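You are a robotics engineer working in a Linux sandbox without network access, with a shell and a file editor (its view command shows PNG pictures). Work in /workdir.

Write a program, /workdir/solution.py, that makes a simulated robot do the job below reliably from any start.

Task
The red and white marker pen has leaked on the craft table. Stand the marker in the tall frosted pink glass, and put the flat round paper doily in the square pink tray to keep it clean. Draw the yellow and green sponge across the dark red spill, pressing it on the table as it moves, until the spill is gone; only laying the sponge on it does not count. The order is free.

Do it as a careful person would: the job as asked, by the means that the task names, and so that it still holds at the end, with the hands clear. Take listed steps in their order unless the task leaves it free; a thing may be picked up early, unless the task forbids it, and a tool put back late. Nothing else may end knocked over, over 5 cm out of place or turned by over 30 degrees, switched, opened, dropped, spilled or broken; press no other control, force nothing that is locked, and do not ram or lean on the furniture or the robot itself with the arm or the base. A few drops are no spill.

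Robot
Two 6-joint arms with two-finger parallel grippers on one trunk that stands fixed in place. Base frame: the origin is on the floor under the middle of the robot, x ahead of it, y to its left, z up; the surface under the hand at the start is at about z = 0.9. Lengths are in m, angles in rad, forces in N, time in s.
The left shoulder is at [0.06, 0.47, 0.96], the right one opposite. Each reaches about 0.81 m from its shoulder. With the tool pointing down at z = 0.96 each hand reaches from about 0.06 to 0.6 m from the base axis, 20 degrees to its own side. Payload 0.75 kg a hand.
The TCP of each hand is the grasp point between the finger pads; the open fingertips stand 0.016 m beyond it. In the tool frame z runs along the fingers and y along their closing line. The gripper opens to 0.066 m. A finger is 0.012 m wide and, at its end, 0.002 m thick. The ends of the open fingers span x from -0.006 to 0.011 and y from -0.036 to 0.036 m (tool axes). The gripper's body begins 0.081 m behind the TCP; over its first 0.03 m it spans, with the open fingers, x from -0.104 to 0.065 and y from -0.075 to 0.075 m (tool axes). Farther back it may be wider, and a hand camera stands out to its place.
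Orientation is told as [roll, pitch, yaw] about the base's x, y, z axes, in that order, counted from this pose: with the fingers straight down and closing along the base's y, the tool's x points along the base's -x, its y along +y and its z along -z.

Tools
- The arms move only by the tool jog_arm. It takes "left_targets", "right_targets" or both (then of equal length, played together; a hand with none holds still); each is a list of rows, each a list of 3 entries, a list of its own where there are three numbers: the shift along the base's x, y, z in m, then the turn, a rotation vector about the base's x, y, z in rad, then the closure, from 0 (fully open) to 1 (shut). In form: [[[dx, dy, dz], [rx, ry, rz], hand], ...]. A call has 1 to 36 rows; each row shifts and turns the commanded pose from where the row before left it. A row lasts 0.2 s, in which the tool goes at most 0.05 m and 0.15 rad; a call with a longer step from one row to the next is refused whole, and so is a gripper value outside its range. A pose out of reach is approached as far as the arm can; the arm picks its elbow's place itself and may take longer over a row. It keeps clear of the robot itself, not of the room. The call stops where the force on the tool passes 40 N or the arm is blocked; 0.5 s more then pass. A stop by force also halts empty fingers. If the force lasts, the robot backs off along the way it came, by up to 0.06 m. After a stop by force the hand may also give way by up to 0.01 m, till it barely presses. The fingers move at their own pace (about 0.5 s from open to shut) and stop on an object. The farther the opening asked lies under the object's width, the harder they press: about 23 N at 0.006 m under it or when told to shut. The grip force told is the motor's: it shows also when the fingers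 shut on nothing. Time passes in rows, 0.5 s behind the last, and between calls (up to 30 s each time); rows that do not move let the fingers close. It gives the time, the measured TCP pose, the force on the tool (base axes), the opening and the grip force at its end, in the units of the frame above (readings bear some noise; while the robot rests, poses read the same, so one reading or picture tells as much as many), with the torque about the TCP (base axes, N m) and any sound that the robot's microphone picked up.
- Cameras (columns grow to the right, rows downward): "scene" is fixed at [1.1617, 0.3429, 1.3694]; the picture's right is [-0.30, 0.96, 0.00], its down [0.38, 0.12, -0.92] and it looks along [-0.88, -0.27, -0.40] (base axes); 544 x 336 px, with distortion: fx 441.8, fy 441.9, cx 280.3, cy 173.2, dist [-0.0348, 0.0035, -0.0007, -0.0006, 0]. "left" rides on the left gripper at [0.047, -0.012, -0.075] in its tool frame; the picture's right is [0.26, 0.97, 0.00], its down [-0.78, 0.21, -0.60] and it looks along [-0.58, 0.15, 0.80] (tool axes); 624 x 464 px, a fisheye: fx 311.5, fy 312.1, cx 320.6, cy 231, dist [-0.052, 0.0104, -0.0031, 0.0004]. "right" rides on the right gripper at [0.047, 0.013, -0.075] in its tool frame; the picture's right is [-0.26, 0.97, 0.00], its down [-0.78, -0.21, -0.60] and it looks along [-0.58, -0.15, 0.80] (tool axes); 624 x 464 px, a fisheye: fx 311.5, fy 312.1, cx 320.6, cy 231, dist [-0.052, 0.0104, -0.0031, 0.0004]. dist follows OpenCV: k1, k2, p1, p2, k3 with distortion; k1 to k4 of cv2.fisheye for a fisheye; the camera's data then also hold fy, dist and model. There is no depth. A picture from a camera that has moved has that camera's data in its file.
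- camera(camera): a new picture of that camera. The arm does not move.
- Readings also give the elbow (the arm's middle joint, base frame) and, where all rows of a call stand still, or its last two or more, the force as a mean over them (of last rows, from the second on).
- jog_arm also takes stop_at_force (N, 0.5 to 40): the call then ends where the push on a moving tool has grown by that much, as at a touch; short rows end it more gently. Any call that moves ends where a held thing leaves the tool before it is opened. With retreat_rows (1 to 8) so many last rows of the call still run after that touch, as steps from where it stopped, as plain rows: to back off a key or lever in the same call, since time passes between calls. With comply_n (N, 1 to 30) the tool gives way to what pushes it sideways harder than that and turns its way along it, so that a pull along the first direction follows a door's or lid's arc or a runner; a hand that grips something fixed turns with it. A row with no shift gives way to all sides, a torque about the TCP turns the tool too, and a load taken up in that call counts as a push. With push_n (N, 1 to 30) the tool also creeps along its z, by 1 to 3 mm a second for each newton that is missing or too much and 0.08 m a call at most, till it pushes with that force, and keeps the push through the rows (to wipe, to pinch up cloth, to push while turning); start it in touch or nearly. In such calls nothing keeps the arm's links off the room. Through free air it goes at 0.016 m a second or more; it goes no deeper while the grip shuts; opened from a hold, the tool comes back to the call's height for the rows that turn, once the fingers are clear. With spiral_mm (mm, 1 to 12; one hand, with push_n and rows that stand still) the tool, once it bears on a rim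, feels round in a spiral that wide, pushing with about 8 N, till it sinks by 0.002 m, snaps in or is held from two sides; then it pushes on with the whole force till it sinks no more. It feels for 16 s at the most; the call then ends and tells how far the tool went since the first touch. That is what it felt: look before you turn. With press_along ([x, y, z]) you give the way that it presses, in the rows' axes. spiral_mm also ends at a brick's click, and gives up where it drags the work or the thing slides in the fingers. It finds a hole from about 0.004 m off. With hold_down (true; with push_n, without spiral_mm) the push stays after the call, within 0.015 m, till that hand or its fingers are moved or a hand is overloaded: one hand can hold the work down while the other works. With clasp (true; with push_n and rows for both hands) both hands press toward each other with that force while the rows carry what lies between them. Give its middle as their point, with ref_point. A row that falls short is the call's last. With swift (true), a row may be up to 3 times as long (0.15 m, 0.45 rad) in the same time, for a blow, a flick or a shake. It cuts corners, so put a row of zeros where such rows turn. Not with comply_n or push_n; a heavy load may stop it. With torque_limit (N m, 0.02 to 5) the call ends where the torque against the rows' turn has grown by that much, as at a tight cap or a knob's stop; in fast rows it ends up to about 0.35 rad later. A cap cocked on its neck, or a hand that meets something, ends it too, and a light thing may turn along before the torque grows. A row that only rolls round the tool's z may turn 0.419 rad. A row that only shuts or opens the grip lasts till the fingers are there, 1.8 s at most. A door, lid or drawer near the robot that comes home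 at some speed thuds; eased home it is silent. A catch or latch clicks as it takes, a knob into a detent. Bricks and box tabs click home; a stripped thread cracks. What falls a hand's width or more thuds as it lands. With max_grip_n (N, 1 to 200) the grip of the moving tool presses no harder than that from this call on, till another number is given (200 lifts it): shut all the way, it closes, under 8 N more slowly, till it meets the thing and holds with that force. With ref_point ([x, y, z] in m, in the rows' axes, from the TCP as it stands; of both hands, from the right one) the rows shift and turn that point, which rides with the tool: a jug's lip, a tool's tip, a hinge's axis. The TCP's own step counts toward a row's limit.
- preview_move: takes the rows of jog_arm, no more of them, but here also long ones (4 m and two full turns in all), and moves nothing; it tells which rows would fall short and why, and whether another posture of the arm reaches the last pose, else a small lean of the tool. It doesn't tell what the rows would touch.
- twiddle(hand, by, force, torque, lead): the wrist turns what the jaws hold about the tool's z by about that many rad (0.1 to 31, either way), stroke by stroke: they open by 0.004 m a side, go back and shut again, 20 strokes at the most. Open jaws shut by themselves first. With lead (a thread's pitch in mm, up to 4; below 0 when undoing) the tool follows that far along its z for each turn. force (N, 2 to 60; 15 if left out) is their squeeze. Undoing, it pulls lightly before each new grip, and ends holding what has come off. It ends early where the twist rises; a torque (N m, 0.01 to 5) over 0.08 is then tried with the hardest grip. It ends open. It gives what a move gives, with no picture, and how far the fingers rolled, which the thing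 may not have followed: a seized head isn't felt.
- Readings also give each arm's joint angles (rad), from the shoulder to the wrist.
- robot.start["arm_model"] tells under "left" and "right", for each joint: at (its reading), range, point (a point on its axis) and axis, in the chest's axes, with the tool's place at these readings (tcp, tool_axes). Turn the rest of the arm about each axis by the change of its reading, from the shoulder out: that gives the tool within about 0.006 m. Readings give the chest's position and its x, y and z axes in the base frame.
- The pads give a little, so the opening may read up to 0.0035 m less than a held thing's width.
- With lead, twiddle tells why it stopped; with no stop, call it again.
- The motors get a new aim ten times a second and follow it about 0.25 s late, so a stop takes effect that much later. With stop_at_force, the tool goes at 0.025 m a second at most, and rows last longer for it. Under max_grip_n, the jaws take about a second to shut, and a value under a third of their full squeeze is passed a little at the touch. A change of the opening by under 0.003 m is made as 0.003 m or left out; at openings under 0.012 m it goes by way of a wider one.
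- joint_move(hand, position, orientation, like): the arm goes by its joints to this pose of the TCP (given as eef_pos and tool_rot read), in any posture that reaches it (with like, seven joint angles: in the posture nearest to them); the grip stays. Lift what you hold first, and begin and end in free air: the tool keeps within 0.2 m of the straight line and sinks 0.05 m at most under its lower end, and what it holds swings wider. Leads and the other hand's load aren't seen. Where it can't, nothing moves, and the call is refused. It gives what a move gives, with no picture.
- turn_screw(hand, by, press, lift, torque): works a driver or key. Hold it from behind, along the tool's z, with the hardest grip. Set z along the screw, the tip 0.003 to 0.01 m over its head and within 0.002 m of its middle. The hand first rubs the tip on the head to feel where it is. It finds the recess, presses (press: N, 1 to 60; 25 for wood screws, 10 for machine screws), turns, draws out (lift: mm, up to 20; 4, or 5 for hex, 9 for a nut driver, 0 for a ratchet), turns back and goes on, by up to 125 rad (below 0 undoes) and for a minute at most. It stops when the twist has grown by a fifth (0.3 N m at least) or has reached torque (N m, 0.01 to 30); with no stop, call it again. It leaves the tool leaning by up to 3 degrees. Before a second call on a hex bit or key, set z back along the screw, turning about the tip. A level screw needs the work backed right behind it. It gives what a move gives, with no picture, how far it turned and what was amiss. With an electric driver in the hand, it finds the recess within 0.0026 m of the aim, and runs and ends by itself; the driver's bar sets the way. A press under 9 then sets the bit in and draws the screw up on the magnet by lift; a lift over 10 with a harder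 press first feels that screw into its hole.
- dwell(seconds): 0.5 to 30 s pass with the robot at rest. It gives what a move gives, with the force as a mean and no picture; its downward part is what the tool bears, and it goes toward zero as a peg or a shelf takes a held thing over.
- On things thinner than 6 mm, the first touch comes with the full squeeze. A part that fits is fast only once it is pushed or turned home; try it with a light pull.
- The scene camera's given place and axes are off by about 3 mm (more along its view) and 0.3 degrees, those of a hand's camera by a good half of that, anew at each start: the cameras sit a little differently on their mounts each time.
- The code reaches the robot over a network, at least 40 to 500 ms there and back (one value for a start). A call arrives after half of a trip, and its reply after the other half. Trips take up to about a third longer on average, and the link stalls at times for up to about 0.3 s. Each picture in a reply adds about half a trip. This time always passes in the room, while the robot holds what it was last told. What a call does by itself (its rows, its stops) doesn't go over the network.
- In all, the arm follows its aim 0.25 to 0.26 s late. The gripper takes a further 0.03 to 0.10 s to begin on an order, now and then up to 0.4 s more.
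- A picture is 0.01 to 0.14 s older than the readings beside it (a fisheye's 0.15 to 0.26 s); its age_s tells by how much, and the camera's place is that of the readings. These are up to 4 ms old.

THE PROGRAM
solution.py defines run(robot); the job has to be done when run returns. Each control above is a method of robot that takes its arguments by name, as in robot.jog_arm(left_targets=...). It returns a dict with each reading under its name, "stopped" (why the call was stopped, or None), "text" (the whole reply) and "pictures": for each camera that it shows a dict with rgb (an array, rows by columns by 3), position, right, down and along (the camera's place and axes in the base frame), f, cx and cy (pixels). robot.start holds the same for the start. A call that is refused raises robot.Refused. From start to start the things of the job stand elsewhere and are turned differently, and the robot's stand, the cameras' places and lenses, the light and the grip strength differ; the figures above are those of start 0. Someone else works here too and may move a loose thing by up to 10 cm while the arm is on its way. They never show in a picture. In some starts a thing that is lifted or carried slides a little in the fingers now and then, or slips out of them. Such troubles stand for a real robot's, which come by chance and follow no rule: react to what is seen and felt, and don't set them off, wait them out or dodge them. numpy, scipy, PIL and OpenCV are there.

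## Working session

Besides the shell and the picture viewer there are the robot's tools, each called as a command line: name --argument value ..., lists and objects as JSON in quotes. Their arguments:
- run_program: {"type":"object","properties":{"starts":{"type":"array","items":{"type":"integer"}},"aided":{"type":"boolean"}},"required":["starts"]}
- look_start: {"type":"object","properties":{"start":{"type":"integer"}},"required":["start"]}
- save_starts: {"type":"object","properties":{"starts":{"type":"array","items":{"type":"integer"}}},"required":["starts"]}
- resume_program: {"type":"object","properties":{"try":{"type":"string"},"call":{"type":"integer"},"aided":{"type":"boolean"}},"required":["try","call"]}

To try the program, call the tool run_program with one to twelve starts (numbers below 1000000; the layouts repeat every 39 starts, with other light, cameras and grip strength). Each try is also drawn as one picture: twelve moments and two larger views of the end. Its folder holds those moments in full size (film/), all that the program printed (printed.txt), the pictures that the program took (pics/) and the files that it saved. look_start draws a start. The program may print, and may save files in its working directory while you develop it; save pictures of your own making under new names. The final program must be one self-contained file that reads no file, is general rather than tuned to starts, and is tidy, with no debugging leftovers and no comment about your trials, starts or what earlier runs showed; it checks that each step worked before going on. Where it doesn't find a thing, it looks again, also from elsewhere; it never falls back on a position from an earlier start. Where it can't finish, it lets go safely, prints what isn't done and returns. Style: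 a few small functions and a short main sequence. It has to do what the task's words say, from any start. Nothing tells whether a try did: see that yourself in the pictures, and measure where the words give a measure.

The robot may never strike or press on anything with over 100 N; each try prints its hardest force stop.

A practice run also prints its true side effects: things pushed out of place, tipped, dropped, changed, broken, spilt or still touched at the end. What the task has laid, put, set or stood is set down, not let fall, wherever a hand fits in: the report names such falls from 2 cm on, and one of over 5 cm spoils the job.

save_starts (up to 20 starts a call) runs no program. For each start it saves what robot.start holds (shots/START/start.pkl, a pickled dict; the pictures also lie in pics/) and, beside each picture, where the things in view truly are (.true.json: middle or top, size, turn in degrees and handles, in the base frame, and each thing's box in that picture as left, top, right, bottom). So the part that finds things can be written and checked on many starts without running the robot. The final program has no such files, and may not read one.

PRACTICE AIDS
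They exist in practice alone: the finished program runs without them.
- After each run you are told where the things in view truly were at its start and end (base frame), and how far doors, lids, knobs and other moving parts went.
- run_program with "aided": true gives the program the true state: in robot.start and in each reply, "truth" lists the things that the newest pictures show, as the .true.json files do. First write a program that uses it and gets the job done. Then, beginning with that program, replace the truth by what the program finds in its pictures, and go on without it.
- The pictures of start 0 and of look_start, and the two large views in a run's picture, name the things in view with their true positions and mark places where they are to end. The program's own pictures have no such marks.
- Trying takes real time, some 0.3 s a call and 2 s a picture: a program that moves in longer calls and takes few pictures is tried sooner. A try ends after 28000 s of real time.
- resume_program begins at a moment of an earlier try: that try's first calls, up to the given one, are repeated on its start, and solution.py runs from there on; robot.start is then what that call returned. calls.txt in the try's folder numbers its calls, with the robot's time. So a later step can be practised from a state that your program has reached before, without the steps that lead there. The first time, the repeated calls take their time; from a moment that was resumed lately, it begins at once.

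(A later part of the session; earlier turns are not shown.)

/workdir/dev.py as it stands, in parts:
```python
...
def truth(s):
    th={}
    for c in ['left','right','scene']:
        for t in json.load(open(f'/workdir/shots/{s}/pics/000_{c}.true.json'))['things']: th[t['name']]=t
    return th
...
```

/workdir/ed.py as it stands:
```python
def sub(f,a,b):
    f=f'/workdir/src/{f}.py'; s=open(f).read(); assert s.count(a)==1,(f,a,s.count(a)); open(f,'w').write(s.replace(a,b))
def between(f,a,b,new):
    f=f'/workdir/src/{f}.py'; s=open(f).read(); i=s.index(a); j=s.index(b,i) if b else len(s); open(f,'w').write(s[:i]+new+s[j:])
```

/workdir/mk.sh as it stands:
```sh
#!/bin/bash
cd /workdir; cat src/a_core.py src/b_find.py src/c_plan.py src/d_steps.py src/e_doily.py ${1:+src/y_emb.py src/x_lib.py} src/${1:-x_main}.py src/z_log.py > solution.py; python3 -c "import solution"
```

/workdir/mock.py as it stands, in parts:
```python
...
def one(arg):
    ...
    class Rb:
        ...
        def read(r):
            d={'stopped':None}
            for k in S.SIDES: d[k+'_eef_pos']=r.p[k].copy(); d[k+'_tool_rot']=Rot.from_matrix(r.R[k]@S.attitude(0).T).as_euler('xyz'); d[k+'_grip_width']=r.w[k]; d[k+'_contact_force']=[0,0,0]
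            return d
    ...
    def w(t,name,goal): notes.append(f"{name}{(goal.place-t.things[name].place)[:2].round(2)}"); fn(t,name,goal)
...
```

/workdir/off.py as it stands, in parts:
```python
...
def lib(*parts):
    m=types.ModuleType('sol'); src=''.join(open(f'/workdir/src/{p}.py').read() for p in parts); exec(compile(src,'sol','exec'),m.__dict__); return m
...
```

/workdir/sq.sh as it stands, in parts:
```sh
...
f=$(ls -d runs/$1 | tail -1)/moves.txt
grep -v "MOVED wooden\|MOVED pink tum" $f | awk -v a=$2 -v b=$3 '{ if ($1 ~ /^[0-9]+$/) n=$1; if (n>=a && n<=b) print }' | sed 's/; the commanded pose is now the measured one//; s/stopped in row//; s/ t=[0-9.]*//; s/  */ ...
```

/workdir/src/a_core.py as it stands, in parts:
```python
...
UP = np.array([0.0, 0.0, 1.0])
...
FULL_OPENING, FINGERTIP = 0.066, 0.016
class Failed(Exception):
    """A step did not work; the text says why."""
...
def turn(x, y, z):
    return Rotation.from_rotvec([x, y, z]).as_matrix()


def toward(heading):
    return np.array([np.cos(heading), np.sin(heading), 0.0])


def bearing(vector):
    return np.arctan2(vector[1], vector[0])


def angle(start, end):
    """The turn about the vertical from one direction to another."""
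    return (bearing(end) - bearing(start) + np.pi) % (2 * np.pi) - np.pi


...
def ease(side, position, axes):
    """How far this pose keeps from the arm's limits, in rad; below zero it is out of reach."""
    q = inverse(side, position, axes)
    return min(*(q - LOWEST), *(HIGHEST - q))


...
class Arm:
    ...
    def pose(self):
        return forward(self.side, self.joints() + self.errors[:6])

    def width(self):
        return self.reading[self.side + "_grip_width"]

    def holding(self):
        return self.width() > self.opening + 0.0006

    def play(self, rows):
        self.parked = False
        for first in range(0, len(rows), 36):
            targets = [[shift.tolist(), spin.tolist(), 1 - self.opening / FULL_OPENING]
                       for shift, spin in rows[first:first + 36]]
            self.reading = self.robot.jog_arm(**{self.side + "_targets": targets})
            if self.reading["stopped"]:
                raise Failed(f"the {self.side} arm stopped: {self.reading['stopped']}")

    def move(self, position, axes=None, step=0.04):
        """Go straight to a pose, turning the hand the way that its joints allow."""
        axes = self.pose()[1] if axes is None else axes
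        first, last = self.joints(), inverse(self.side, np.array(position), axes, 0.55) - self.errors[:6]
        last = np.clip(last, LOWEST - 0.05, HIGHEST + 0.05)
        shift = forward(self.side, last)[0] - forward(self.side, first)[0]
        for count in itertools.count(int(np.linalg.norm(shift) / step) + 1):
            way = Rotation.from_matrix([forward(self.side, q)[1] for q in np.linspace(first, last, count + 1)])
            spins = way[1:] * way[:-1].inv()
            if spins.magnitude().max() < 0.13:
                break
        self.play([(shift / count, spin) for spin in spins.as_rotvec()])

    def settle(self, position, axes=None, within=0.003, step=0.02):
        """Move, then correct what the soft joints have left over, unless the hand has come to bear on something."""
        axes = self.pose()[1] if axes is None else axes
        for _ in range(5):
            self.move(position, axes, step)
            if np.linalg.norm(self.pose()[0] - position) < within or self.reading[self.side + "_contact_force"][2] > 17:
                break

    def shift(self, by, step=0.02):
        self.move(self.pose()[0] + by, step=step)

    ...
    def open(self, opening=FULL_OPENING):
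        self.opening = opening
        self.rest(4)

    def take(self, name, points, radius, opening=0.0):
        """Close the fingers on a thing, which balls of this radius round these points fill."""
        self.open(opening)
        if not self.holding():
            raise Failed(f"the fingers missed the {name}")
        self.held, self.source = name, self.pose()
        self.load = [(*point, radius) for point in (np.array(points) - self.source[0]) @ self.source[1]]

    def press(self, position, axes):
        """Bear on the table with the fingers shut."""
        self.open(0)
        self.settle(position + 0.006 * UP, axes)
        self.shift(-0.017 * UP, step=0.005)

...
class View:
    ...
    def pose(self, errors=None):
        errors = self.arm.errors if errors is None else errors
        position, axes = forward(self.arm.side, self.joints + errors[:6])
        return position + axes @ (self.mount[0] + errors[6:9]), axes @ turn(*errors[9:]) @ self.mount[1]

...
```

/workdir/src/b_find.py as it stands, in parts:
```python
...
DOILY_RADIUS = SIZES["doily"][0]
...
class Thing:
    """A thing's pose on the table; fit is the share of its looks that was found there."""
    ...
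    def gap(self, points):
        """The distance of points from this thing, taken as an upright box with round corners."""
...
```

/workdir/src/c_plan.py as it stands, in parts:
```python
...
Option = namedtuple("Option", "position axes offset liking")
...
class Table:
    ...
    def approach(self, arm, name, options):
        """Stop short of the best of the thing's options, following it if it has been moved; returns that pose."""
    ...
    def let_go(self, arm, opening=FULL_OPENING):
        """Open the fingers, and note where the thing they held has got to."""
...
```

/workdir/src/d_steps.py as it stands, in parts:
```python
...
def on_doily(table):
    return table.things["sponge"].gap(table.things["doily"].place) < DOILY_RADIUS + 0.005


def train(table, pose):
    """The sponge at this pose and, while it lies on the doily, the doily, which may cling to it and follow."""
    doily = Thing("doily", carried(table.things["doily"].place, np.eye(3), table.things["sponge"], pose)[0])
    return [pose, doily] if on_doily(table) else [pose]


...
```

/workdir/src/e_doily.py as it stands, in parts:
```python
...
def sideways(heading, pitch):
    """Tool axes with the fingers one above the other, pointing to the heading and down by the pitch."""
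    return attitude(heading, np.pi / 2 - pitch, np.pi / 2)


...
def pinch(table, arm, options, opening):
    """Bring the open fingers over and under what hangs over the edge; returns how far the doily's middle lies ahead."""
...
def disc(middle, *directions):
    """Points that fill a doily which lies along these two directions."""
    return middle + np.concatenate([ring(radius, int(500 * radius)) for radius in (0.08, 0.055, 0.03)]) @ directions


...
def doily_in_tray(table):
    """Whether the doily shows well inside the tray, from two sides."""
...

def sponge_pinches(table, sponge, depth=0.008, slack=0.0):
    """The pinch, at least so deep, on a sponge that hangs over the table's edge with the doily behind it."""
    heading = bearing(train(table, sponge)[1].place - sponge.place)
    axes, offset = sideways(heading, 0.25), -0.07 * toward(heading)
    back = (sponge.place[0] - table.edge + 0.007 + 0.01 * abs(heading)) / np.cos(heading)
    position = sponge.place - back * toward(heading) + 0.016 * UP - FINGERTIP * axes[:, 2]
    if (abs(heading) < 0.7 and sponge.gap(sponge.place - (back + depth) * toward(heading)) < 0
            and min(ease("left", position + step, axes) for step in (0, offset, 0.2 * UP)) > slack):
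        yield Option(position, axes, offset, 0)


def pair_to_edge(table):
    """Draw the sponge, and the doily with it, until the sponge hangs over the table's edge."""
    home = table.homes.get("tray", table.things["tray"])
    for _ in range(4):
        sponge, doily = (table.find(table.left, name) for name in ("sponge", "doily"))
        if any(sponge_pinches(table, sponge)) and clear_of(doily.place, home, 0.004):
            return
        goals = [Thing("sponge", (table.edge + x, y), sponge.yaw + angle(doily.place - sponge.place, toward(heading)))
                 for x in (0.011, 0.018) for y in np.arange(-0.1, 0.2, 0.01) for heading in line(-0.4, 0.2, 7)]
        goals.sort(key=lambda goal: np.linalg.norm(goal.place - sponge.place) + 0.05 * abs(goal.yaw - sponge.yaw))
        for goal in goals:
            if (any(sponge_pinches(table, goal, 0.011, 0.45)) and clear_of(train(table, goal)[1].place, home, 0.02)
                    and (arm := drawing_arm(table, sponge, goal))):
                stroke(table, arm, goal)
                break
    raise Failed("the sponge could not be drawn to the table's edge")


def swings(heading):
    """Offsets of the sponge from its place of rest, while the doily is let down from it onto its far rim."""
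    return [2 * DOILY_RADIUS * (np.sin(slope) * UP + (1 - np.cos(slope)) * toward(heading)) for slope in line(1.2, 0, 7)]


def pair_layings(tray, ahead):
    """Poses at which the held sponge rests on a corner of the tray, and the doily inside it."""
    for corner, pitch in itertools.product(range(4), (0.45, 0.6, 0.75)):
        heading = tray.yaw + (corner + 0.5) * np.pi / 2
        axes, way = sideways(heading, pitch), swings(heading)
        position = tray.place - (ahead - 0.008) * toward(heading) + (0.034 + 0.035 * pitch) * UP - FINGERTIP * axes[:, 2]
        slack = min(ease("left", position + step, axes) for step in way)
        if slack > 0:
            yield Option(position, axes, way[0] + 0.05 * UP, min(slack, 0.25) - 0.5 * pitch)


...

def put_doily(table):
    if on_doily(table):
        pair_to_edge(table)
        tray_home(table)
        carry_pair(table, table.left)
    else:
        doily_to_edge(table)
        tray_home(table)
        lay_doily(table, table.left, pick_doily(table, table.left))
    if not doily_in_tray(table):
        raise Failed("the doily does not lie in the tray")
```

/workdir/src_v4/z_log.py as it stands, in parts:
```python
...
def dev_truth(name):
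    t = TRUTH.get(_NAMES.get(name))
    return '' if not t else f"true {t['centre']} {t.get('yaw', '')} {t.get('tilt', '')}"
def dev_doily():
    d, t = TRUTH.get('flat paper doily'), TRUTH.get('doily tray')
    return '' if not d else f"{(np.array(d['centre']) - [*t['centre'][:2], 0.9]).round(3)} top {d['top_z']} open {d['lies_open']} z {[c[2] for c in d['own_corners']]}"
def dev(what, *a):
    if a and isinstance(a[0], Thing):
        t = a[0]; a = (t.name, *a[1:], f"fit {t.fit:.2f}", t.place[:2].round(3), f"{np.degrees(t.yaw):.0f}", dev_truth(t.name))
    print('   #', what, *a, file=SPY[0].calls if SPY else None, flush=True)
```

```bash
cd /workdir; cat off.py | head -40; cat > /tmp/t1.py <<'E'
import sys; sys.path.insert(0,'/workdir')
from off import *
S=lib('a_core','b_find','c_plan','d_steps','e_doily')
for edge in (0.22,0.25,0.28):
    print('edge',edge, 'headings -0.7..0.5')
    for y in np.arange(-0.12,0.13,0.03):
        row=[]
        for h in np.arange(-0.7,0.51,0.1):
            axes=S.sideways(h,0.25); off=-0.07*S.toward(h)
            p=np.array([edge-0.007,y,0.916])-S.FINGERTIP*axes[:,2]
            row.append(min(S.ease('left',p+s,axes) for s in (0,off,0.2*S.UP)))
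        print(f'{y:5.2f}',' '.join(f'{r:5.2f}' for r in row))
E
python3 /tmp/t1.py; python3 - <<'E'
import sys; sys.path.insert(0,'/workdir')
from dev import truth
for s in (3,8,34,35,37,38):
    t=truth(s); print(s,[ (k[:6],t[k]['centre'][:2]) for k in ('sponge','flat paper doily','doily tray','frosted glass')], t['doily tray'].get('yaw'))
E
```

```text
"""offline replay helpers"""
import sys,glob,pickle,os,types,numpy as np,cv2
from dev import sheet
np.set_printoptions(precision=4,suppress=True,linewidth=200)
def lib(*parts):
    m=types.ModuleType('sol'); src=''.join(open(f'/workdir/src/{p}.py').read() for p in parts); exec(compile(src,'sol','exec'),m.__dict__); return m
class R: start=None
def replay(S,run,final=True):
    d=sorted(glob.glob(f'/workdir/runs/{run}'))[-1]; L=pickle.load(open(d+'/log.pkl','rb'))
    fs=sorted((f for f in glob.glob(d+"/pics/*.png") if not os.path.basename(f).startswith("000")),key=lambda f:int(os.path.basename(f).split("_")[0]))
    arms=[S.Arm(R,s) for s in S.SIDES]; views=[]
    for e,f in zip(L,fs):
        if e['cam']=='scene': continue
        assert e['cam'] in os.path.basename(f)
        a=arms[e['cam']=='right']; a.reading=e['reading']; pic=dict(e['pic']); pic['rgb']=cv2.imread(f)[...,::-1]
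        a.load=e.get('load',[]); a.errors=e['errors'][e['cam']=='right']; v=S.View(a,pic); v.n=e['n']; v.things=e.get('things'); v.truth=e['truth']; v.name=os.path.basename(f)[:-4]; v.file=f; views.append(v)
    for a,e in zip(arms,L[-1]['errors']): a.errors=e
    return arms,views
def surveys(): return sorted((os.path.basename(d) for d in glob.glob('/workdir/runs/01[2345]_*') if os.path.exists(d+'/log.pkl')),key=lambda n:int(n.split('start')[1]))
def show(im): return np.ascontiguousarray(im[::-1,::-1])
edge 0.22 headings -0.7..0.5
-0.12  0.51  0.46  0.41  0.30  0.14 -0.09 -0.55 -0.55 -0.55 -0.55 -0.55 -0.55 -0.55
-0.09  0.58  0.54  0.49  0.44  0.37  0.22  0.02 -0.29 -0.55 -0.55 -0.55 -0.55 -0.55
-0.06  0.61  0.61  0.57  0.52  0.47  0.41  0.29  0.11 -0.13 -0.55 -0.55 -0.55 -0.55
-0.03  0.60  0.68  0.64  0.59  0.54  0.49  0.42  0.34  0.19 -0.00 -0.31 -0.55 -0.55
 0.00  0.49  0.58  0.69  0.66  0.61  0.56  0.50  0.43  0.35  0.24  0.10 -0.12 -0.55
 0.03  0.38  0.47  0.57  0.68  0.68  0.63  0.56  0.46  0.36  0.26  0.17  0.07 -0.03
 0.06  0.27  0.36  0.47  0.57  0.68  0.64  0.56  0.46  0.37  0.27  0.18  0.09 -0.00
 0.09  0.17  0.26  0.36  0.46  0.57  0.64  0.55  0.46  0.37  0.28  0.19  0.11  0.02
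 0.12  0.07  0.16  0.26  0.36  0.46  0.55  0.54  0.46  0.37  0.29  0.20  0.12  0.04
edge 0.25 headings -0.7..0.5
-0.12  0.51  0.46  0.42  0.31  0.15 -0.06 -0.55 -0.55 -0.55 -0.55 -0.55 -0.55 -0.55
-0.09  0.54  0.54  0.50  0.45  0.38  0.23  0.04 -0.24 -0.55 -0.55 -0.55 -0.55 -0.55
-0.06  0.54  0.61  0.57  0.52  0.47  0.42  0.30  0.13 -0.09 -0.55 -0.55 -0.55 -0.55
-0.03  0.53  0.66  0.64  0.60  0.55  0.50  0.44  0.36  0.21  0.02 -0.27 -0.55 -0.55
 0.00  0.47  0.56  0.66  0.66  0.62  0.57  0.52  0.44  0.37  0.28  0.12 -0.10 -0.55
 0.03  0.36  0.45  0.55  0.65  0.68  0.64  0.59  0.52  0.42  0.32  0.22  0.13  0.03
 0.06  0.25  0.34  0.43  0.54  0.65  0.70  0.62  0.53  0.43  0.34  0.24  0.15  0.06
 0.09  0.14  0.23  0.33  0.43  0.53  0.64  0.63  0.53  0.44  0.35  0.26  0.17  0.08
 0.12  0.04  0.13  0.22  0.32  0.42  0.53  0.62  0.53  0.44  0.36  0.27  0.19  0.10
edge 0.28 headings -0.7..0.5
-0.12  0.49  0.46  0.41  0.31  0.15 -0.06 -0.55 -0.55 -0.55 -0.55 -0.55 -0.55 -0.55
-0.09  0.48  0.54  0.49  0.45  0.38  0.24  0.05 -0.23 -0.55 -0.55 -0.55 -0.55 -0.55
-0.06  0.46  0.60  0.57  0.52  0.47  0.42  0.31  0.14 -0.09 -0.55 -0.55 -0.55 -0.55
-0.03  0.45  0.58  0.64  0.59  0.55  0.50  0.45  0.37  0.22  0.02 -0.27 -0.55 -0.55
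 0.00  0.44  0.55  0.65  0.66  0.62  0.57  0.52  0.46  0.38  0.29  0.12 -0.10 -0.55
 0.03  0.35  0.43  0.53  0.63  0.68  0.64  0.59  0.53  0.46  0.38  0.28  0.18  0.03
 0.06  0.24  0.32  0.42  0.52  0.62  0.71  0.66  0.60  0.50  0.40  0.30  0.21  0.11
 0.09  0.14  0.22  0.31  0.40  0.51  0.62  0.68  0.61  0.51  0.41  0.32  0.23  0.14
 0.12  0.03  0.11  0.20  0.30  0.40  0.50  0.61  0.61  0.52  0.43  0.34  0.25  0.16
3 [('sponge', [0.337, -0.089]), ('flat p', [0.38, -0.001]), ('doily ', [0.424, 0.119]), ('froste', [0.427, -0.43])] -145.0
8 [('sponge', [0.348, -0.031]), ('flat p', [0.43, 0.05]), ('doily ', [0.483, 0.241]), ('froste', [0.326, -0.346])] 61.0
34 [('sponge', [0.34, -0.059]), ('flat p', [0.43, 0.0]), ('doily ', [0.54, 0.19]), ('froste', [0.485, -0.51])] -92.0
35 [('sponge', [0.281, -0.027]), ('flat p', [0.38, 0.05]), ('doily ', [0.382, 0.235]), ('froste', [0.309, -0.39])] 142.0
37 [('sponge', [0.31, -0.053]), ('flat p', [0.38, 0.05]), ('doily ', [0.379, 0.35]), ('froste', [0.283, -0.372])] -79.0
38 [('sponge', [0.323, -0.006]), ('flat p', [0.43, 0.05]), ('doily ', [0.492, 0.306]), ('froste', [0.546, -0.304])] -129.0
```

```bash
cd /workdir; cp -r src src_v5; python3 - <<'E'
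from ed import *
sub('a_core','''    def holding(self):
        return self.width() > self.opening + 0.0006

    def play(self, rows):
''','''    def holding(self):
        """Shut fingers hold something if a gap is left; parted ones, if they press."""
        return self.reading[self.side + "_finger_force"] > 4 if self.opening else self.width() > 0.0006

    def play(self, rows):
        """Run rows of shifts and turns; false if they were cut short because a thing gave way but is still held."""
''')
sub('a_core','''            if self.reading["stopped"]:
                raise Failed(f"the {self.side} arm stopped: {self.reading['stopped']}")
''','''            if stop := self.reading["stopped"]:
                if "left the tool" in stop and self.holding():
                    return False
                raise Failed(f"the {self.side} arm {stop}")
        return True
''')
sub('a_core','''        self.play([(shift / count, spin) for spin in spins.as_rotvec()])
''','''        if not self.play([(shift / count, spin) for spin in spins.as_rotvec()]):
            self.move(position, axes, step)
''')
between('e_doily','def sponge_pinches','def pair_to_edge','''def sponge_pinches(table, sponge, depth=0.008, slack=0.1, askews=(0, -0.15, 0.15, -0.3, 0.3)):
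    """Pinches, at least so deep, on a sponge that hangs over the table's edge with the doily behind it."""
    inward = bearing(train(table, sponge)[1].place - sponge.place)
    for heading in inward + np.array(askews):
        axes, offset = sideways(heading, 0.25), -0.07 * toward(heading)
        tips = sponge.place - toward(inward) * (sponge.place[0] - table.edge + 0.007 + 0.01 * abs(heading)) / np.cos(inward)
        position = tips + 0.016 * UP - FINGERTIP * axes[:, 2]
        if (abs(inward) < 0.7 and sponge.gap(tips - depth * toward(heading)) < 0
                and min(ease("left", position + step, axes) for step in (0, offset, 0.2 * UP)) > slack):
            yield Option(position, axes, offset, -abs(heading - inward))


''')
sub('e_doily','any(sponge_pinches(table, goal, 0.011, 0.45))','any(sponge_pinches(table, goal, 0.011, 0.48, [0]))')
between('e_doily','def pair_layings','def put_doily','''def pair_layings(tray, ahead, askew):
    """Poses at which the held sponge rests on a corner of the tray, and the doily inside it."""
    for corner, tilt in itertools.product(range(4), (0.2, 0.35, 0.5)):
        heading = tray.yaw + (corner + 0.5) * np.pi / 2
        axes, way = turn(0, 0, heading) @ turn(0, tilt, 0) @ sideways(askew, 0.25), swings(heading)
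        position = tray.place - (ahead - 0.008) * toward(heading) + (0.043 + 0.035 * tilt) * UP - FINGERTIP * axes[:, 2]
        slack = min(ease("left", position + step, axes) for step in way)
        if slack > 0:
            yield Option(position, axes, way[0] + 0.05 * UP, min(slack, 0.25) - 0.5 * tilt)


def carry_pair(table, arm):
    """Lift the sponge with the doily hanging from it, and let the doily down into the tray."""
    sponge, doily = table.things["sponge"], table.things["doily"]
    ahead = pinch(table, arm, sponge_pinches(table, sponge), FULL_OPENING)
    inward = bearing(doily.place - sponge.place)
    askew, hanging = angle(toward(inward), arm.pose()[1][:, 2]), sideways(inward, 1.1)
    middle = doily.place + DOILY_RADIUS * (hanging[:, 2] - toward(inward))
    arm.take("sponge", disc(middle, hanging[:, 2], hanging[:, 0]), 0.007, opening=0.012)
    arm.shift(0.2 * UP)
    position, axes = table.approach(arm, "tray", lambda tray: pair_layings(tray, ahead, askew))
    for step in swings(bearing(table.things["tray"].place - position)):
        arm.settle(position + step, axes, within=0.006, step=0.012)
        dev("lower", dev_truth("sponge"), dev_doily())
    table.let_go(arm, 0.04)
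    table.homes.pop("sponge", None)
    table.things["doily"] = Thing("doily", table.things["tray"].place)
    arm.settle(position + 0.005 * UP, axes, step=0.005)
    arm.shift(-0.055 * axes[:, 2], step=0.008)
    arm.shift(0.1 * UP)
    arm.open()


''')
sub('e_doily','''def put_doily(table):
    if on_doily(table):''','''def put_doily(table):
    if table.things["tray"].gap(table.things["doily"].place) < 0 and doily_in_tray(table):
        return
    if on_doily(table):''')
E
python3 - <<'E'
import re
s=open('/workdir/mock.py').read()
s=s.replace("d[k+'_contact_force']=[0,0,0]","d[k+'_contact_force']=[0,0,0]; d[k+'_finger_force']=10*(abs(r.w[k]-0.0136)<1e-6)")
open('/workdir/mock.py','w').write(s)
E
./mk.sh; time L=3,8,34,35,37,38,5,12 python3 mock.py 0 | cut -c1-220
```

```text
 3  calls 211 y[]  tray[0.12 0.05]  r[ 0.3  -0.09] W r[ 0.47 -0.12]  r[ 0.4  -0.17]  r[ 0.5  -0.15]  r[ 0.41 -0.23]  r[ 0.3  -0.09] D r[ 0.25 -0.08]  tray[-0.12 -0.05]  | limit 0.2 glass 0.091
 8  calls 198 y[]  r[ 0.33 -0.06] W r[ 0.52 -0.09]  r[ 0.45 -0.18]  r[ 0.6  -0.09]  r[ 0.46 -0.13]  r[ 0.34 -0.06] D r[ 0.29 -0.06]  | limit 0.15 glass 0.061
34  calls 191 y[]  r[ 0.33 -0.09] W r[ 0.51 -0.14]  r[ 0.58 -0.12]  r[ 0.42 -0.2 ]  r[ 0.6  -0.17]  r[ 0.34 -0.09] D r[ 0.29 -0.01]  | limit 0.13 glass 0.109
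35  calls 219 y[]  tray[0.02 0.06]  r[ 0.28 -0.06] W r[ 0.47 -0.1 ]  r[ 0.38 -0.21]  r[ 0.52 -0.07]  r[ 0.28 -0.06] D r[ 0.25 -0.06]  tray[-0.02 -0.06]  | limit 0.2 glass 0.036
37  calls 163 y[]  r[ 0.28 -0.07] W r[ 0.5  -0.09]  r[ 0.38 -0.19]  r[ 0.28 -0.07] D r[ 0.25 -0.06]  | limit 0.11 glass 0.063
38  calls 190 y[]  l[ 0.32 -0.06] W r[ 0.51 -0.1 ]  r[ 0.6  -0.07]  r[ 0.46 -0.13]  r[ 0.55 -0.13]  r[ 0.34 -0.06] D r[ 0.3  -0.04]  | limit 0.1 glass 0.063
 5  calls 213 y[(-0.02)]  tray[0.  0.1]  r[ 0.28 -0.08] D r[ 0.28 -0.18]  tray[ 0.  -0.1] W r[ 0.52 -0.1 ]  r[ 0.41 -0.09]  r[ 0.52 -0.15]  r[ 0.29 -0.05]  | limit 0.1 glass 0.075
12  calls 145 y[(0.09)]  l[ 0.32 -0.07] DW r[ 0.61 -0.13]  r[ 0.48 -0.1 ]  r[ 0.32 -0.02]  | limit 0.2 glass 0.076
real	0m13.565s
user	0m26.100s
sys	0m0.130s
```

run_program --starts '[73,74,76,47,44,51]' --aided true

```text
start 73: the program ran to its end; ended at 531 s after 348 calls; force stops 0; side effects: none; picture: runs/039_start73/film.png
truly, at the start (base frame, m): marker pen middle [0.394, -0.342, 0.909], turned 31.0 degrees; pink tumbler top [0.485, -0.51, 0.909], turned -46.0 degrees; flat paper doily middle [0.43, 0.0, 0.9], its own corners [[0.479, 0.069, 0.9], [0.361, 0.049, 0.9], [0.381, -0.07, 0.902], [0.5, -0.049, 0.9]], 100% lying open; doily tray middle [0.54, 0.19, 0.911], turned -92.0 degrees; sponge middle [0.34, -0.059, 0.916]; frosted glass middle [0.485, -0.51, 0.958], turned -46.0 degrees
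truly, at the end (base frame, m): marker pen middle [0.478, -0.51, 0.976], turned -84.0 degrees; pink tumbler top [0.485, -0.51, 0.909], turned -46.0 degrees; flat paper doily middle [0.536, 0.194, 0.905], its own corners [[0.613, 0.158, 0.904], [0.572, 0.271, 0.906], [0.461, 0.228, 0.915], [0.5, 0.117, 0.904]], 100% lying open; doily tray middle [0.54, 0.19, 0.911], turned -92.0 degrees; sponge middle [0.472, 0.262, 0.943]; frosted glass middle [0.485, -0.51, 0.958], turned -46.0 degrees
The doily clings to the sponge: the two are moved together, and the sponge stays on the tray's rim

start 74: the program ran to its end; ended at 571 s after 448 calls; force stops 0; side effects: none; picture: runs/039_start74/film.png
truly, at the start (base frame, m): marker pen middle [0.423, -0.233, 0.909], turned -161.0 degrees; pink tumbler top [0.309, -0.39, 0.909], turned 31.0 degrees; flat paper doily middle [0.38, 0.05, 0.9], its own corners [[0.429, 0.119, 0.9], [0.311, 0.099, 0.9], [0.331, -0.02, 0.9], [0.45, 0.001, 0.9]], 100% lying open; doily tray middle [0.382, 0.235, 0.911], turned 142.0 degrees; sponge middle [0.281, -0.027, 0.916]; frosted glass middle [0.309, -0.39, 0.958], turned 31.0 degrees
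truly, at the end (base frame, m): marker pen middle [0.307, -0.391, 0.976], turned -39.0 degrees; pink tumbler top [0.309, -0.39, 0.909], turned 31.0 degrees; flat paper doily middle [0.381, 0.238, 0.908], its own corners [[0.457, 0.274, 0.904], [0.344, 0.314, 0.909], [0.305, 0.202, 0.921], [0.417, 0.161, 0.904]], 100% lying open; doily tray middle [0.382, 0.233, 0.911], turned 141.0 degrees; sponge middle [0.259, 0.222, 0.938]; frosted glass middle [0.309, -0.39, 0.958], turned 31.0 degrees; hanging ribbon middle [0.582, -0.457, 0.921], its own corners [[0.481, -0.392, 0.9], [0.504, -0.362, 0.9], [0.532, -0.497, 0.9], [0.496, -0.488, 0.9]], 54% lying open
The doily clings to the sponge: the two are moved together, and the sponge stays on the tray's rim

start 76: the program ran to its end; ended at 674 s after 522 calls; force stops 0; side effects: none; picture: runs/039_start76/film.png
truly, at the start (base frame, m): marker pen middle [0.322, -0.267, 0.909], turned -24.0 degrees; pink tumbler top [0.283, -0.372, 0.909], turned -28.0 degrees; flat paper doily middle [0.38, 0.05, 0.9], its own corners [[0.429, 0.119, 0.9], [0.311, 0.099, 0.9], [0.331, -0.02, 0.902], [0.45, 0.001, 0.9]], 100% lying open; doily tray middle [0.379, 0.35, 0.911], turned -79.0 degrees; sponge middle [0.31, -0.053, 0.916]; frosted glass middle [0.283, -0.372, 0.958], turned -28.0 degrees; hanging ribbon middle [0.582, -0.457, 0.921], its own corners [[0.48, -0.392, 0.9], [0.504, -0.362, 0.9], [0.532, -0.497, 0.9], [0.495, -0.488, 0.9]], 54% lying open; doily wreath middle [0.706, -0.592, 0.958], turned 180.0 degrees
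truly, at the end (base frame, m): marker pen middle [0.28, -0.372, 0.976], turned -37.0 degrees; pink tumbler top [0.283, -0.372, 0.909], turned -28.0 degrees; flat paper doily middle [0.347, 0.313, 0.916], its own corners [[0.39, 0.385, 0.904], [0.275, 0.357, 0.923], [0.304, 0.241, 0.927], [0.42, 0.27, 0.919]], 100% lying open; doily tray middle [0.379, 0.35, 0.911], turned -79.0 degrees; sponge middle [0.283, 0.203, 0.928]; frosted glass middle [0.283, -0.372, 0.958], turned -28.0 degrees; hanging ribbon middle [0.582, -0.457, 0.921], its own corners [[0.48, -0.392, 0.9], [0.504, -0.362, 0.9], [0.532, -0.497, 0.9], [0.495, -0.488, 0.9]], 54% lying open
The doily clings to the sponge: the two are moved together, and the sponge stays on the tray's rim
Could not put the doily in the tray: the doily does not lie in the tray
Could not put the doily in the tray: the doily was not found
Could not put the doily in the tray: the doily was not found
Could not put the doily in the tray: the doily was not found
NOT DONE: put the doily in the tray

start 47: the program ran to its end; ended at 490 s after 344 calls; force stops 0; side effects: none; picture: runs/039_start47/film.png
truly, at the start (base frame, m): marker pen middle [0.442, -0.29, 0.909], turned -137.0 degrees; pink tumbler top [0.326, -0.346, 0.909], turned 173.0 degrees; flat paper doily middle [0.43, 0.05, 0.9], its own corners [[0.479, 0.119, 0.9], [0.36, 0.099, 0.9], [0.381, -0.02, 0.902], [0.5, 0.001, 0.9]], 100% lying open; doily tray middle [0.483, 0.241, 0.911], turned 61.0 degrees; sponge middle [0.348, -0.031, 0.916]; frosted glass middle [0.326, -0.346, 0.958], turned 173.0 degrees
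truly, at the end (base frame, m): marker pen middle [0.318, -0.348, 0.976], turned -36.0 degrees; pink tumbler top [0.326, -0.346, 0.909], turned 173.0 degrees; flat paper doily middle [0.485, 0.239, 0.909], its own corners [[0.561, 0.275, 0.904], [0.448, 0.316, 0.906], [0.409, 0.204, 0.924], [0.52, 0.162, 0.907]], 100% lying open; doily tray middle [0.483, 0.241, 0.911], turned 61.0 degrees; sponge middle [0.374, 0.212, 0.938]; frosted glass middle [0.326, -0.346, 0.958], turned 173.0 degrees
The doily clings to the sponge: the two are moved together, and the sponge stays on the tray's rim

start 44: the program ran to its end; ended at 610 s after 433 calls; force stops 0; side effects: none; picture: runs/039_start44/film.png
truly, at the start (base frame, m): marker pen middle [0.301, -0.206, 0.909], turned -174.0 degrees; pink tumbler top [0.318, -0.414, 0.909], turned -146.0 degrees; flat paper doily middle [0.38, 0.049, 0.9], its own corners [[0.429, 0.118, 0.9], [0.31, 0.098, 0.9], [0.331, -0.02, 0.9], [0.449, 0.0, 0.9]], 100% lying open; doily tray middle [0.391, 0.171, 0.911], turned 81.0 degrees; sponge middle [0.293, -0.051, 0.916]; frosted glass middle [0.318, -0.414, 0.958], turned -146.0 degrees; hanging ribbon middle [0.582, -0.457, 0.921], its own corners [[0.48, -0.392, 0.9], [0.504, -0.362, 0.9], [0.532, -0.497, 0.9], [0.495, -0.488, 0.9]], 54% lying open
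truly, at the end (base frame, m): marker pen middle [0.318, -0.414, 0.976], turned -46.0 degrees; pink tumbler top [0.318, -0.414, 0.909], turned -146.0 degrees; flat paper doily middle [0.381, 0.164, 0.904], its own corners [[0.409, 0.244, 0.904], [0.301, 0.191, 0.906], [0.354, 0.083, 0.904], [0.462, 0.136, 0.904]], 100% lying open; doily tray middle [0.386, 0.166, 0.911], turned 81.0 degrees; sponge middle [0.289, -0.055, 0.916]; frosted glass middle [0.318, -0.414, 0.958], turned -146.0 degrees; hanging ribbon middle [0.582, -0.457, 0.921], its own corners [[0.48, -0.392, 0.9], [0.504, -0.362, 0.9], [0.532, -0.497, 0.9], [0.495, -0.488, 0.9]], 54% lying open
Could not put the doily in the tray: the left arm stopped in row 8 (left hand): the held thing left the tool; the commanded pose is now the measured one

start 51: the program ran to its end; ended at 504 s after 344 calls; force stops 0; side effects: none; picture: runs/039_start51/film.png
truly, at the start (base frame, m): marker pen middle [0.344, -0.135, 0.909], turned -147.0 degrees; pink tumbler top [0.426, -0.305, 0.909], turned 67.0 degrees; flat paper doily middle [0.43, 0.05, 0.9], its own corners [[0.479, 0.12, 0.9], [0.36, 0.099, 0.9], [0.381, -0.02, 0.9], [0.5, 0.001, 0.9]], 100% lying open; doily tray middle [0.422, 0.36, 0.911], turned 74.0 degrees; sponge middle [0.317, -0.021, 0.916]; frosted glass middle [0.426, -0.305, 0.958], turned 67.0 degrees
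truly, at the end (base frame, m): marker pen middle [0.421, -0.307, 0.976], turned -91.0 degrees; pink tumbler top [0.426, -0.305, 0.909], turned 67.0 degrees; flat paper doily middle [0.42, 0.356, 0.904], its own corners [[0.408, 0.44, 0.904], [0.336, 0.344, 0.904], [0.431, 0.271, 0.904], [0.504, 0.367, 0.904]], 100% lying open; doily tray middle [0.422, 0.36, 0.911], turned 74.0 degrees; sponge middle [0.315, -0.026, 0.916]; frosted glass middle [0.426, -0.305, 0.958], turned 67.0 degrees
Could not stand the marker in the glass: the fingers missed the marker
Could not put the doily in the tray: there is no way to draw the sponge along
```

View /workdir/runs/039_start76/film.png

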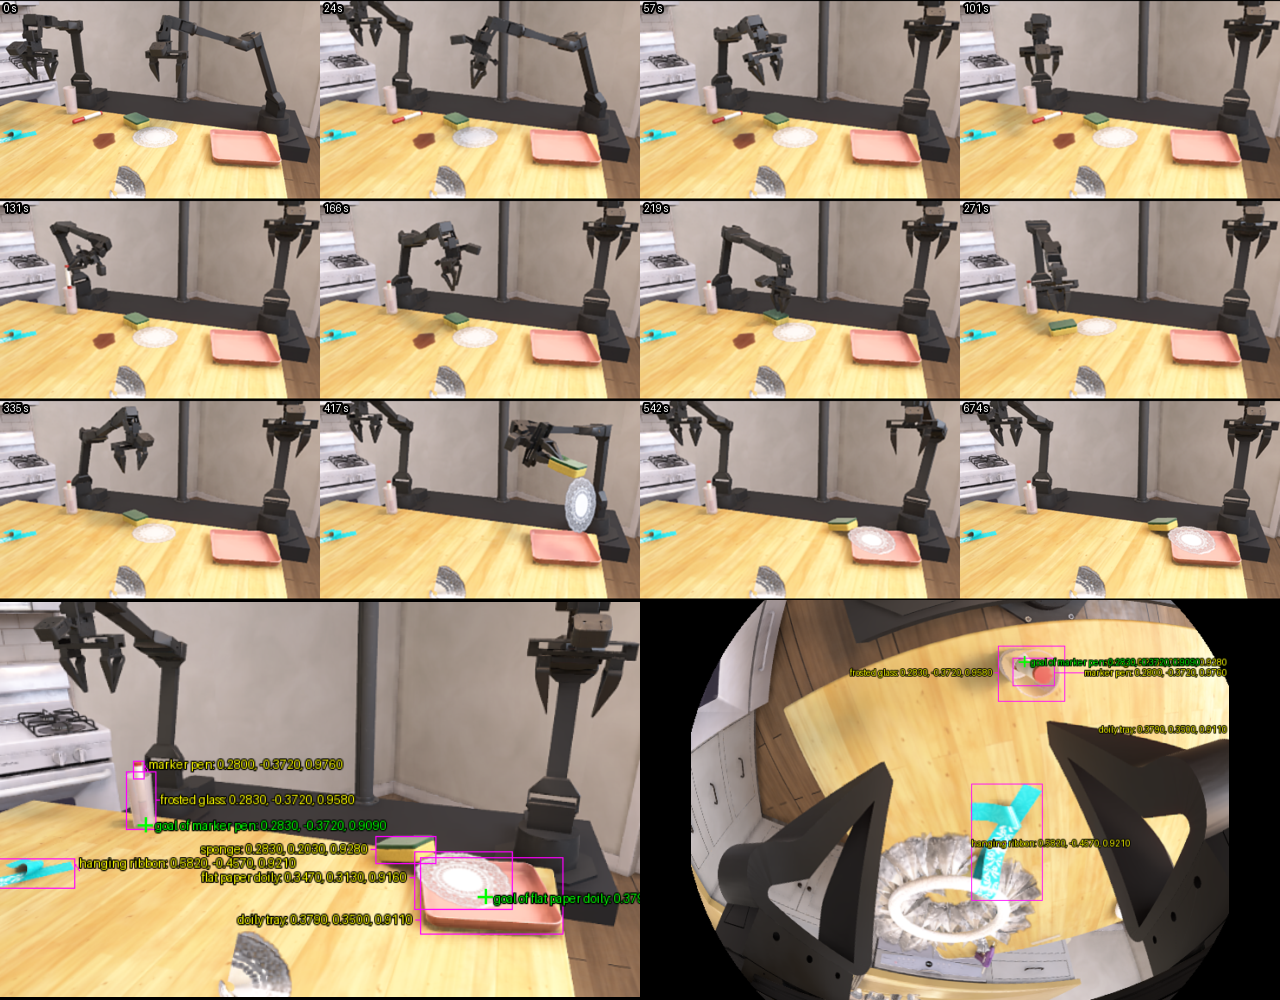

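```bash
cd /workdir; grep -n "lower" runs/039_start76/moves.txt | head -2 | cut -c1-20; n=$(grep -n "lower" runs/039_start76/moves.txt | head -1 | cut -d: -f1); sed -n "$((n-32)),$((n+45))p" runs/039_start76/moves.txt | grep -v "MOVED" | sed 's/ t=[0-9.]*//; s/  */ /g; s/\[ /[/g; s/, / /g' | cut -c1-150
```

```text
481:   # lower true 
485:   # lower true 
300 r 2 [0.3446 -0.1191 1.1091] [0.04 0.06 -1. ] F [14.4 18.9 12.2] w 0.0656 0.1 
301 camera right
 # fit doily 1 0.13 fit 0.88 [0.369 -0.09 ] 0 true [0.367 -0.09 0.9] 
302 r 1 [0.3432 -0.1211 1.1228] [0.05 0.06 -1. ] F [-6.6 -5.9 -9.9] w 0.0656 0.1 
303 r 9 [0.2814 -0.4498 1.2107] [0.01 -0.01 -1. ] F [2.3 1.1 -8.1] w 0.0656 0.1 
304 l 12 [0.2121 0.0142 1.1252] [0.09 -0.28 -0.95] F [-6.2 18.1 -11.4] w 0.0659 0.0 
305 l 2 [0.2123 0.0128 1.1251] [0.1 -0.29 -0.95] F [-5.7 18.6 -10.8] w 0.0659 0.1 
306 camera left
 # fit sponge 1 0.13 fit 0.70 [0.244 -0.067] -6 true [0.243 -0.068 0.916] 
307 l 3 [0.3168 -0.0042 1.1004] [0.18 -0.34 -0.92] F [-11.3 20.3 -10.8] w 0.0659 0.1 
308 l 2 [0.3178 -0.0049 1.1004] [0.18 -0.34 -0.92] F [-10.7 19.3 -10.6] w 0.0659 0.0 
309 camera left
 # fit doily 1 0.13 fit 0.78 [0.368 -0.089] 0 true [0.367 -0.09 0.9] 
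310 l 4 [0.3181 -0.0051 1.1007] [0.18 -0.34 -0.92] F [-9.8 17.6 -9.3] w 0.0659 0.1 
 # best 0.75 [0.202 -0.0599 0.92 ] [0.95 -0.17 -0.25]
311 l 12 [0.1349 -0.049 1.0839] [0.95 -0.18 -0.26] F [-1.9 -9.4 5.0] w 0.0659 0.1 
312 l 3 [0.1335 -0.0464 0.9746] [0.95 -0.18 -0.24] F [-1.6 -4.7 5.2] w 0.0659 0.1 
313 l 3 [0.1336 -0.0467 0.9193] [0.96 -0.17 -0.24] F [-1.8 -4.5 4.6] w 0.0659 0.1 
314 l 6 [0.2004 -0.0566 0.9142] [0.95 -0.16 -0.25] F [0.6 15.3 3.0] w 0.0659 0.0 
315 l 1 [0.2025 -0.0598 0.9173] [0.95 -0.17 -0.25] F [-0.3 16.4 2.4] w 0.0659 0.2 
316 l 4 [0.2028 -0.0616 0.9181] [0.95 -0.17 -0.25] F [-1.4 7.1 1.1] w 0.0134 11.1 
317 l 10 [0.203 -0.0707 1.0985] [0.95 -0.17 -0.25] F [2.0 1.9 -7.9] w 0.0134 11.2 
 # best 0.73 [0.2919 0.2188 0.957 ] [0.5 0.75 -0.43]
318 l 11 [0.355 0.3065 1.186 ] [0.51 0.75 -0.42] F [4.8 -5.7 -0.5] w 0.0134 11.1 
319 l 2 [0.3553 0.3083 1.1858] [0.5 0.76 -0.42] F [2.6 -4.2 -1.6] w 0.0134 10.9 
320 camera left
 # fit tray 1 0 fit 0.40 [0.377 0.351] 11 true [0.379 0.35 0.911] -79.0 0
 # fit tray 1 0.05 fit 0.40 [0.377 0.351] 11 true [0.379 0.35 0.911] -79.0 0
321 l 6 [0.3502 0.3121 1.1185] [0.49 0.75 -0.44] F [7.1 -12.6 3.9] w 0.0134 10.6 
 # lower true [0.372 0.343 1.106] [0.025 0.044 0.102] top 1.084 open 0.29 z [0.919 1.003 1.084 1.002]
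322 l 4 [0.3345 0.2893 1.1025] [0.5 0.74 -0.44] F [-5.6 14.5 -5.7] w 0.0134 11.3 
323 l 1 [0.3348 0.284 1.0995] [0.5 0.75 -0.43] F [-6.3 13.3 -6.4] w 0.0134 11.5 
 # lower true [0.357 0.315 1.088] [0.012 0.02 0.085] top 1.065 open 0.37 z [0.904 0.986 1.065 0.984]
324 l 3 [0.3213 0.2622 1.0805] [0.5 0.75 -0.43] F [-4.9 14.5 -4.7] w 0.0134 11.6 
 # lower true [0.343 0.293 1.069] [0.007 0.01 0.073] top 1.046 open 0.6 z [0.904 0.974 1.046 0.97]
325 l 3 [0.3078 0.2432 1.0558] [0.5 0.75 -0.43] F [-1.0 2.8 2.8] w 0.0134 11.1 
 # lower true [0.33 0.274 1.044] [0.001 0.001 0.057] top 1.021 open 0.77 z [0.904 0.956 1.021 0.954]
326 l 4 [0.2999 0.2283 1.0238] [0.5 0.75 -0.44] F [2.0 -3.8 5.5] w 0.0134 10.5 
 # lower true [0.322 0.259 1.012] [0. -0.005 0.037] top 0.988 open 0.92 z [0.904 0.935 0.988 0.932]
327 l 3 [0.294 0.2211 0.9914] [0.5 0.75 -0.44] F [2.4 -4.2 6.5] w 0.0134 11.3 
 # lower true [0.316 0.252 0.979] [-0.001 -0.006 0.019] top 0.956 open 1.0 z [0.904 0.914 0.956 0.914]
328 l 3 [0.2921 0.2187 0.9564] [0.5 0.75 -0.43] F [2.9 -4.6 5.9] w 0.0134 11.0 
 # lower true [0.314 0.25 0.945] [0.001 -0.001 0.007] top 0.921 open 1.0 z [0.904 0.905 0.921 0.904]
329 l 4 [0.2921 0.2187 0.956 ] [0.5 0.75 -0.43] F [-1.7 -0.1 0.8] w 0.0403 0.0 
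330 l 2 [0.2916 0.2185 0.9561] [0.5 0.75 -0.43] F [4.3 -6.5 0.2] w 0.0403 0.1 
331 l 2 [0.2906 0.2204 0.9583] [0.5 0.76 -0.42] F [1.1 -1.2 -4.3] w 0.0403 0.1 
332 l 1 [0.2907 0.2202 0.9589] [0.5 0.76 -0.42] F [0.4 -1.6 -6.0] w 0.0403 0.0 
333 l 1 [0.2912 0.219 0.9615] [0.5 0.75 -0.43] F [-2.1 1.5 -7.4] w 0.0403 0.1 
334 l 7 [0.2664 0.1775 0.9938] [0.5 0.74 -0.45] F [-2.6 18.5 -2.3] w 0.0403 0.0 
335 l 5 [0.2647 0.1707 1.0819] [0.5 0.75 -0.44] F [0.2 2.7 -9.0] w 0.0403 0.1 
336 l 4 [0.2646 0.1708 1.0833] [0.5 0.75 -0.44] F [0.9 -0.5 -7.7] w 0.0659 0.1 
337 l 11 [0.4143 0.3433 1.0905] [-0.22 0.07 -0.97] F [-2.6 0.7 -7.8] w 0.0659 0.1 
338 l 2 [0.4147 0.3432 1.0908] [-0.22 0.06 -0.97] F [-0.9 -0.9 -6.8] w 0.0659 0.0 
339 camera left
340 l 7 [0.3507 0.335 1.1318] [0.11 0.07 -0.99] F [12.8 -6.1 10.7] w 0.0659 0.1 
341 l 2 [0.3504 0.3349 1.1313] [0.12 0.07 -0.99] F [13.1 -6.2 10.6] w 0.0659 0.0 
342 camera left
 # fit tray 2 0.03 fit 0.62 [0.379 0.349] 11 true [0.379 0.35 0.911] -79.0 0
 # laid laid doily [-0.032 -0.037 0.016] top 0.927 open 1.0 z [0.904 0.923 0.927 0.919] fit 0.32 [0.346 0.313] 0 
343 l 4 [0.3502 0.3348 1.1312] [0.12 0.07 -0.99] F [12.2 -4.9 9.0] w 0.0659 0.0 
344 l 4 [0.35 0.3348 1.1311] [0.12 0.07 -0.99] F [10.7 -5.4 7.9] w 0.0659 0.2 
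345 l 1 [0.3499 0.3348 1.1311] [0.12 0.07 -0.99] F [9.1 -4.1 7.0] w 0.0659 0.0 
346 l 4 [0.2824 0.4491 1.2007] [-0.02 -0.02 -1. ] F [-0.9 0.6 -10.3] w 0.0659 0.1 
347 l 5 [0.4013 0.3451 1.0964] [-0.17 0.06 -0.98] F [-14.7 5.3 -9.4] w 0.0659 0.2 
348 l 2 [0.4024 0.3445 1.0955] [-0.18 0.06 -0.98] F [-15.2 6.2 -8.5] w 0.0659 0.0 
349 camera left
```

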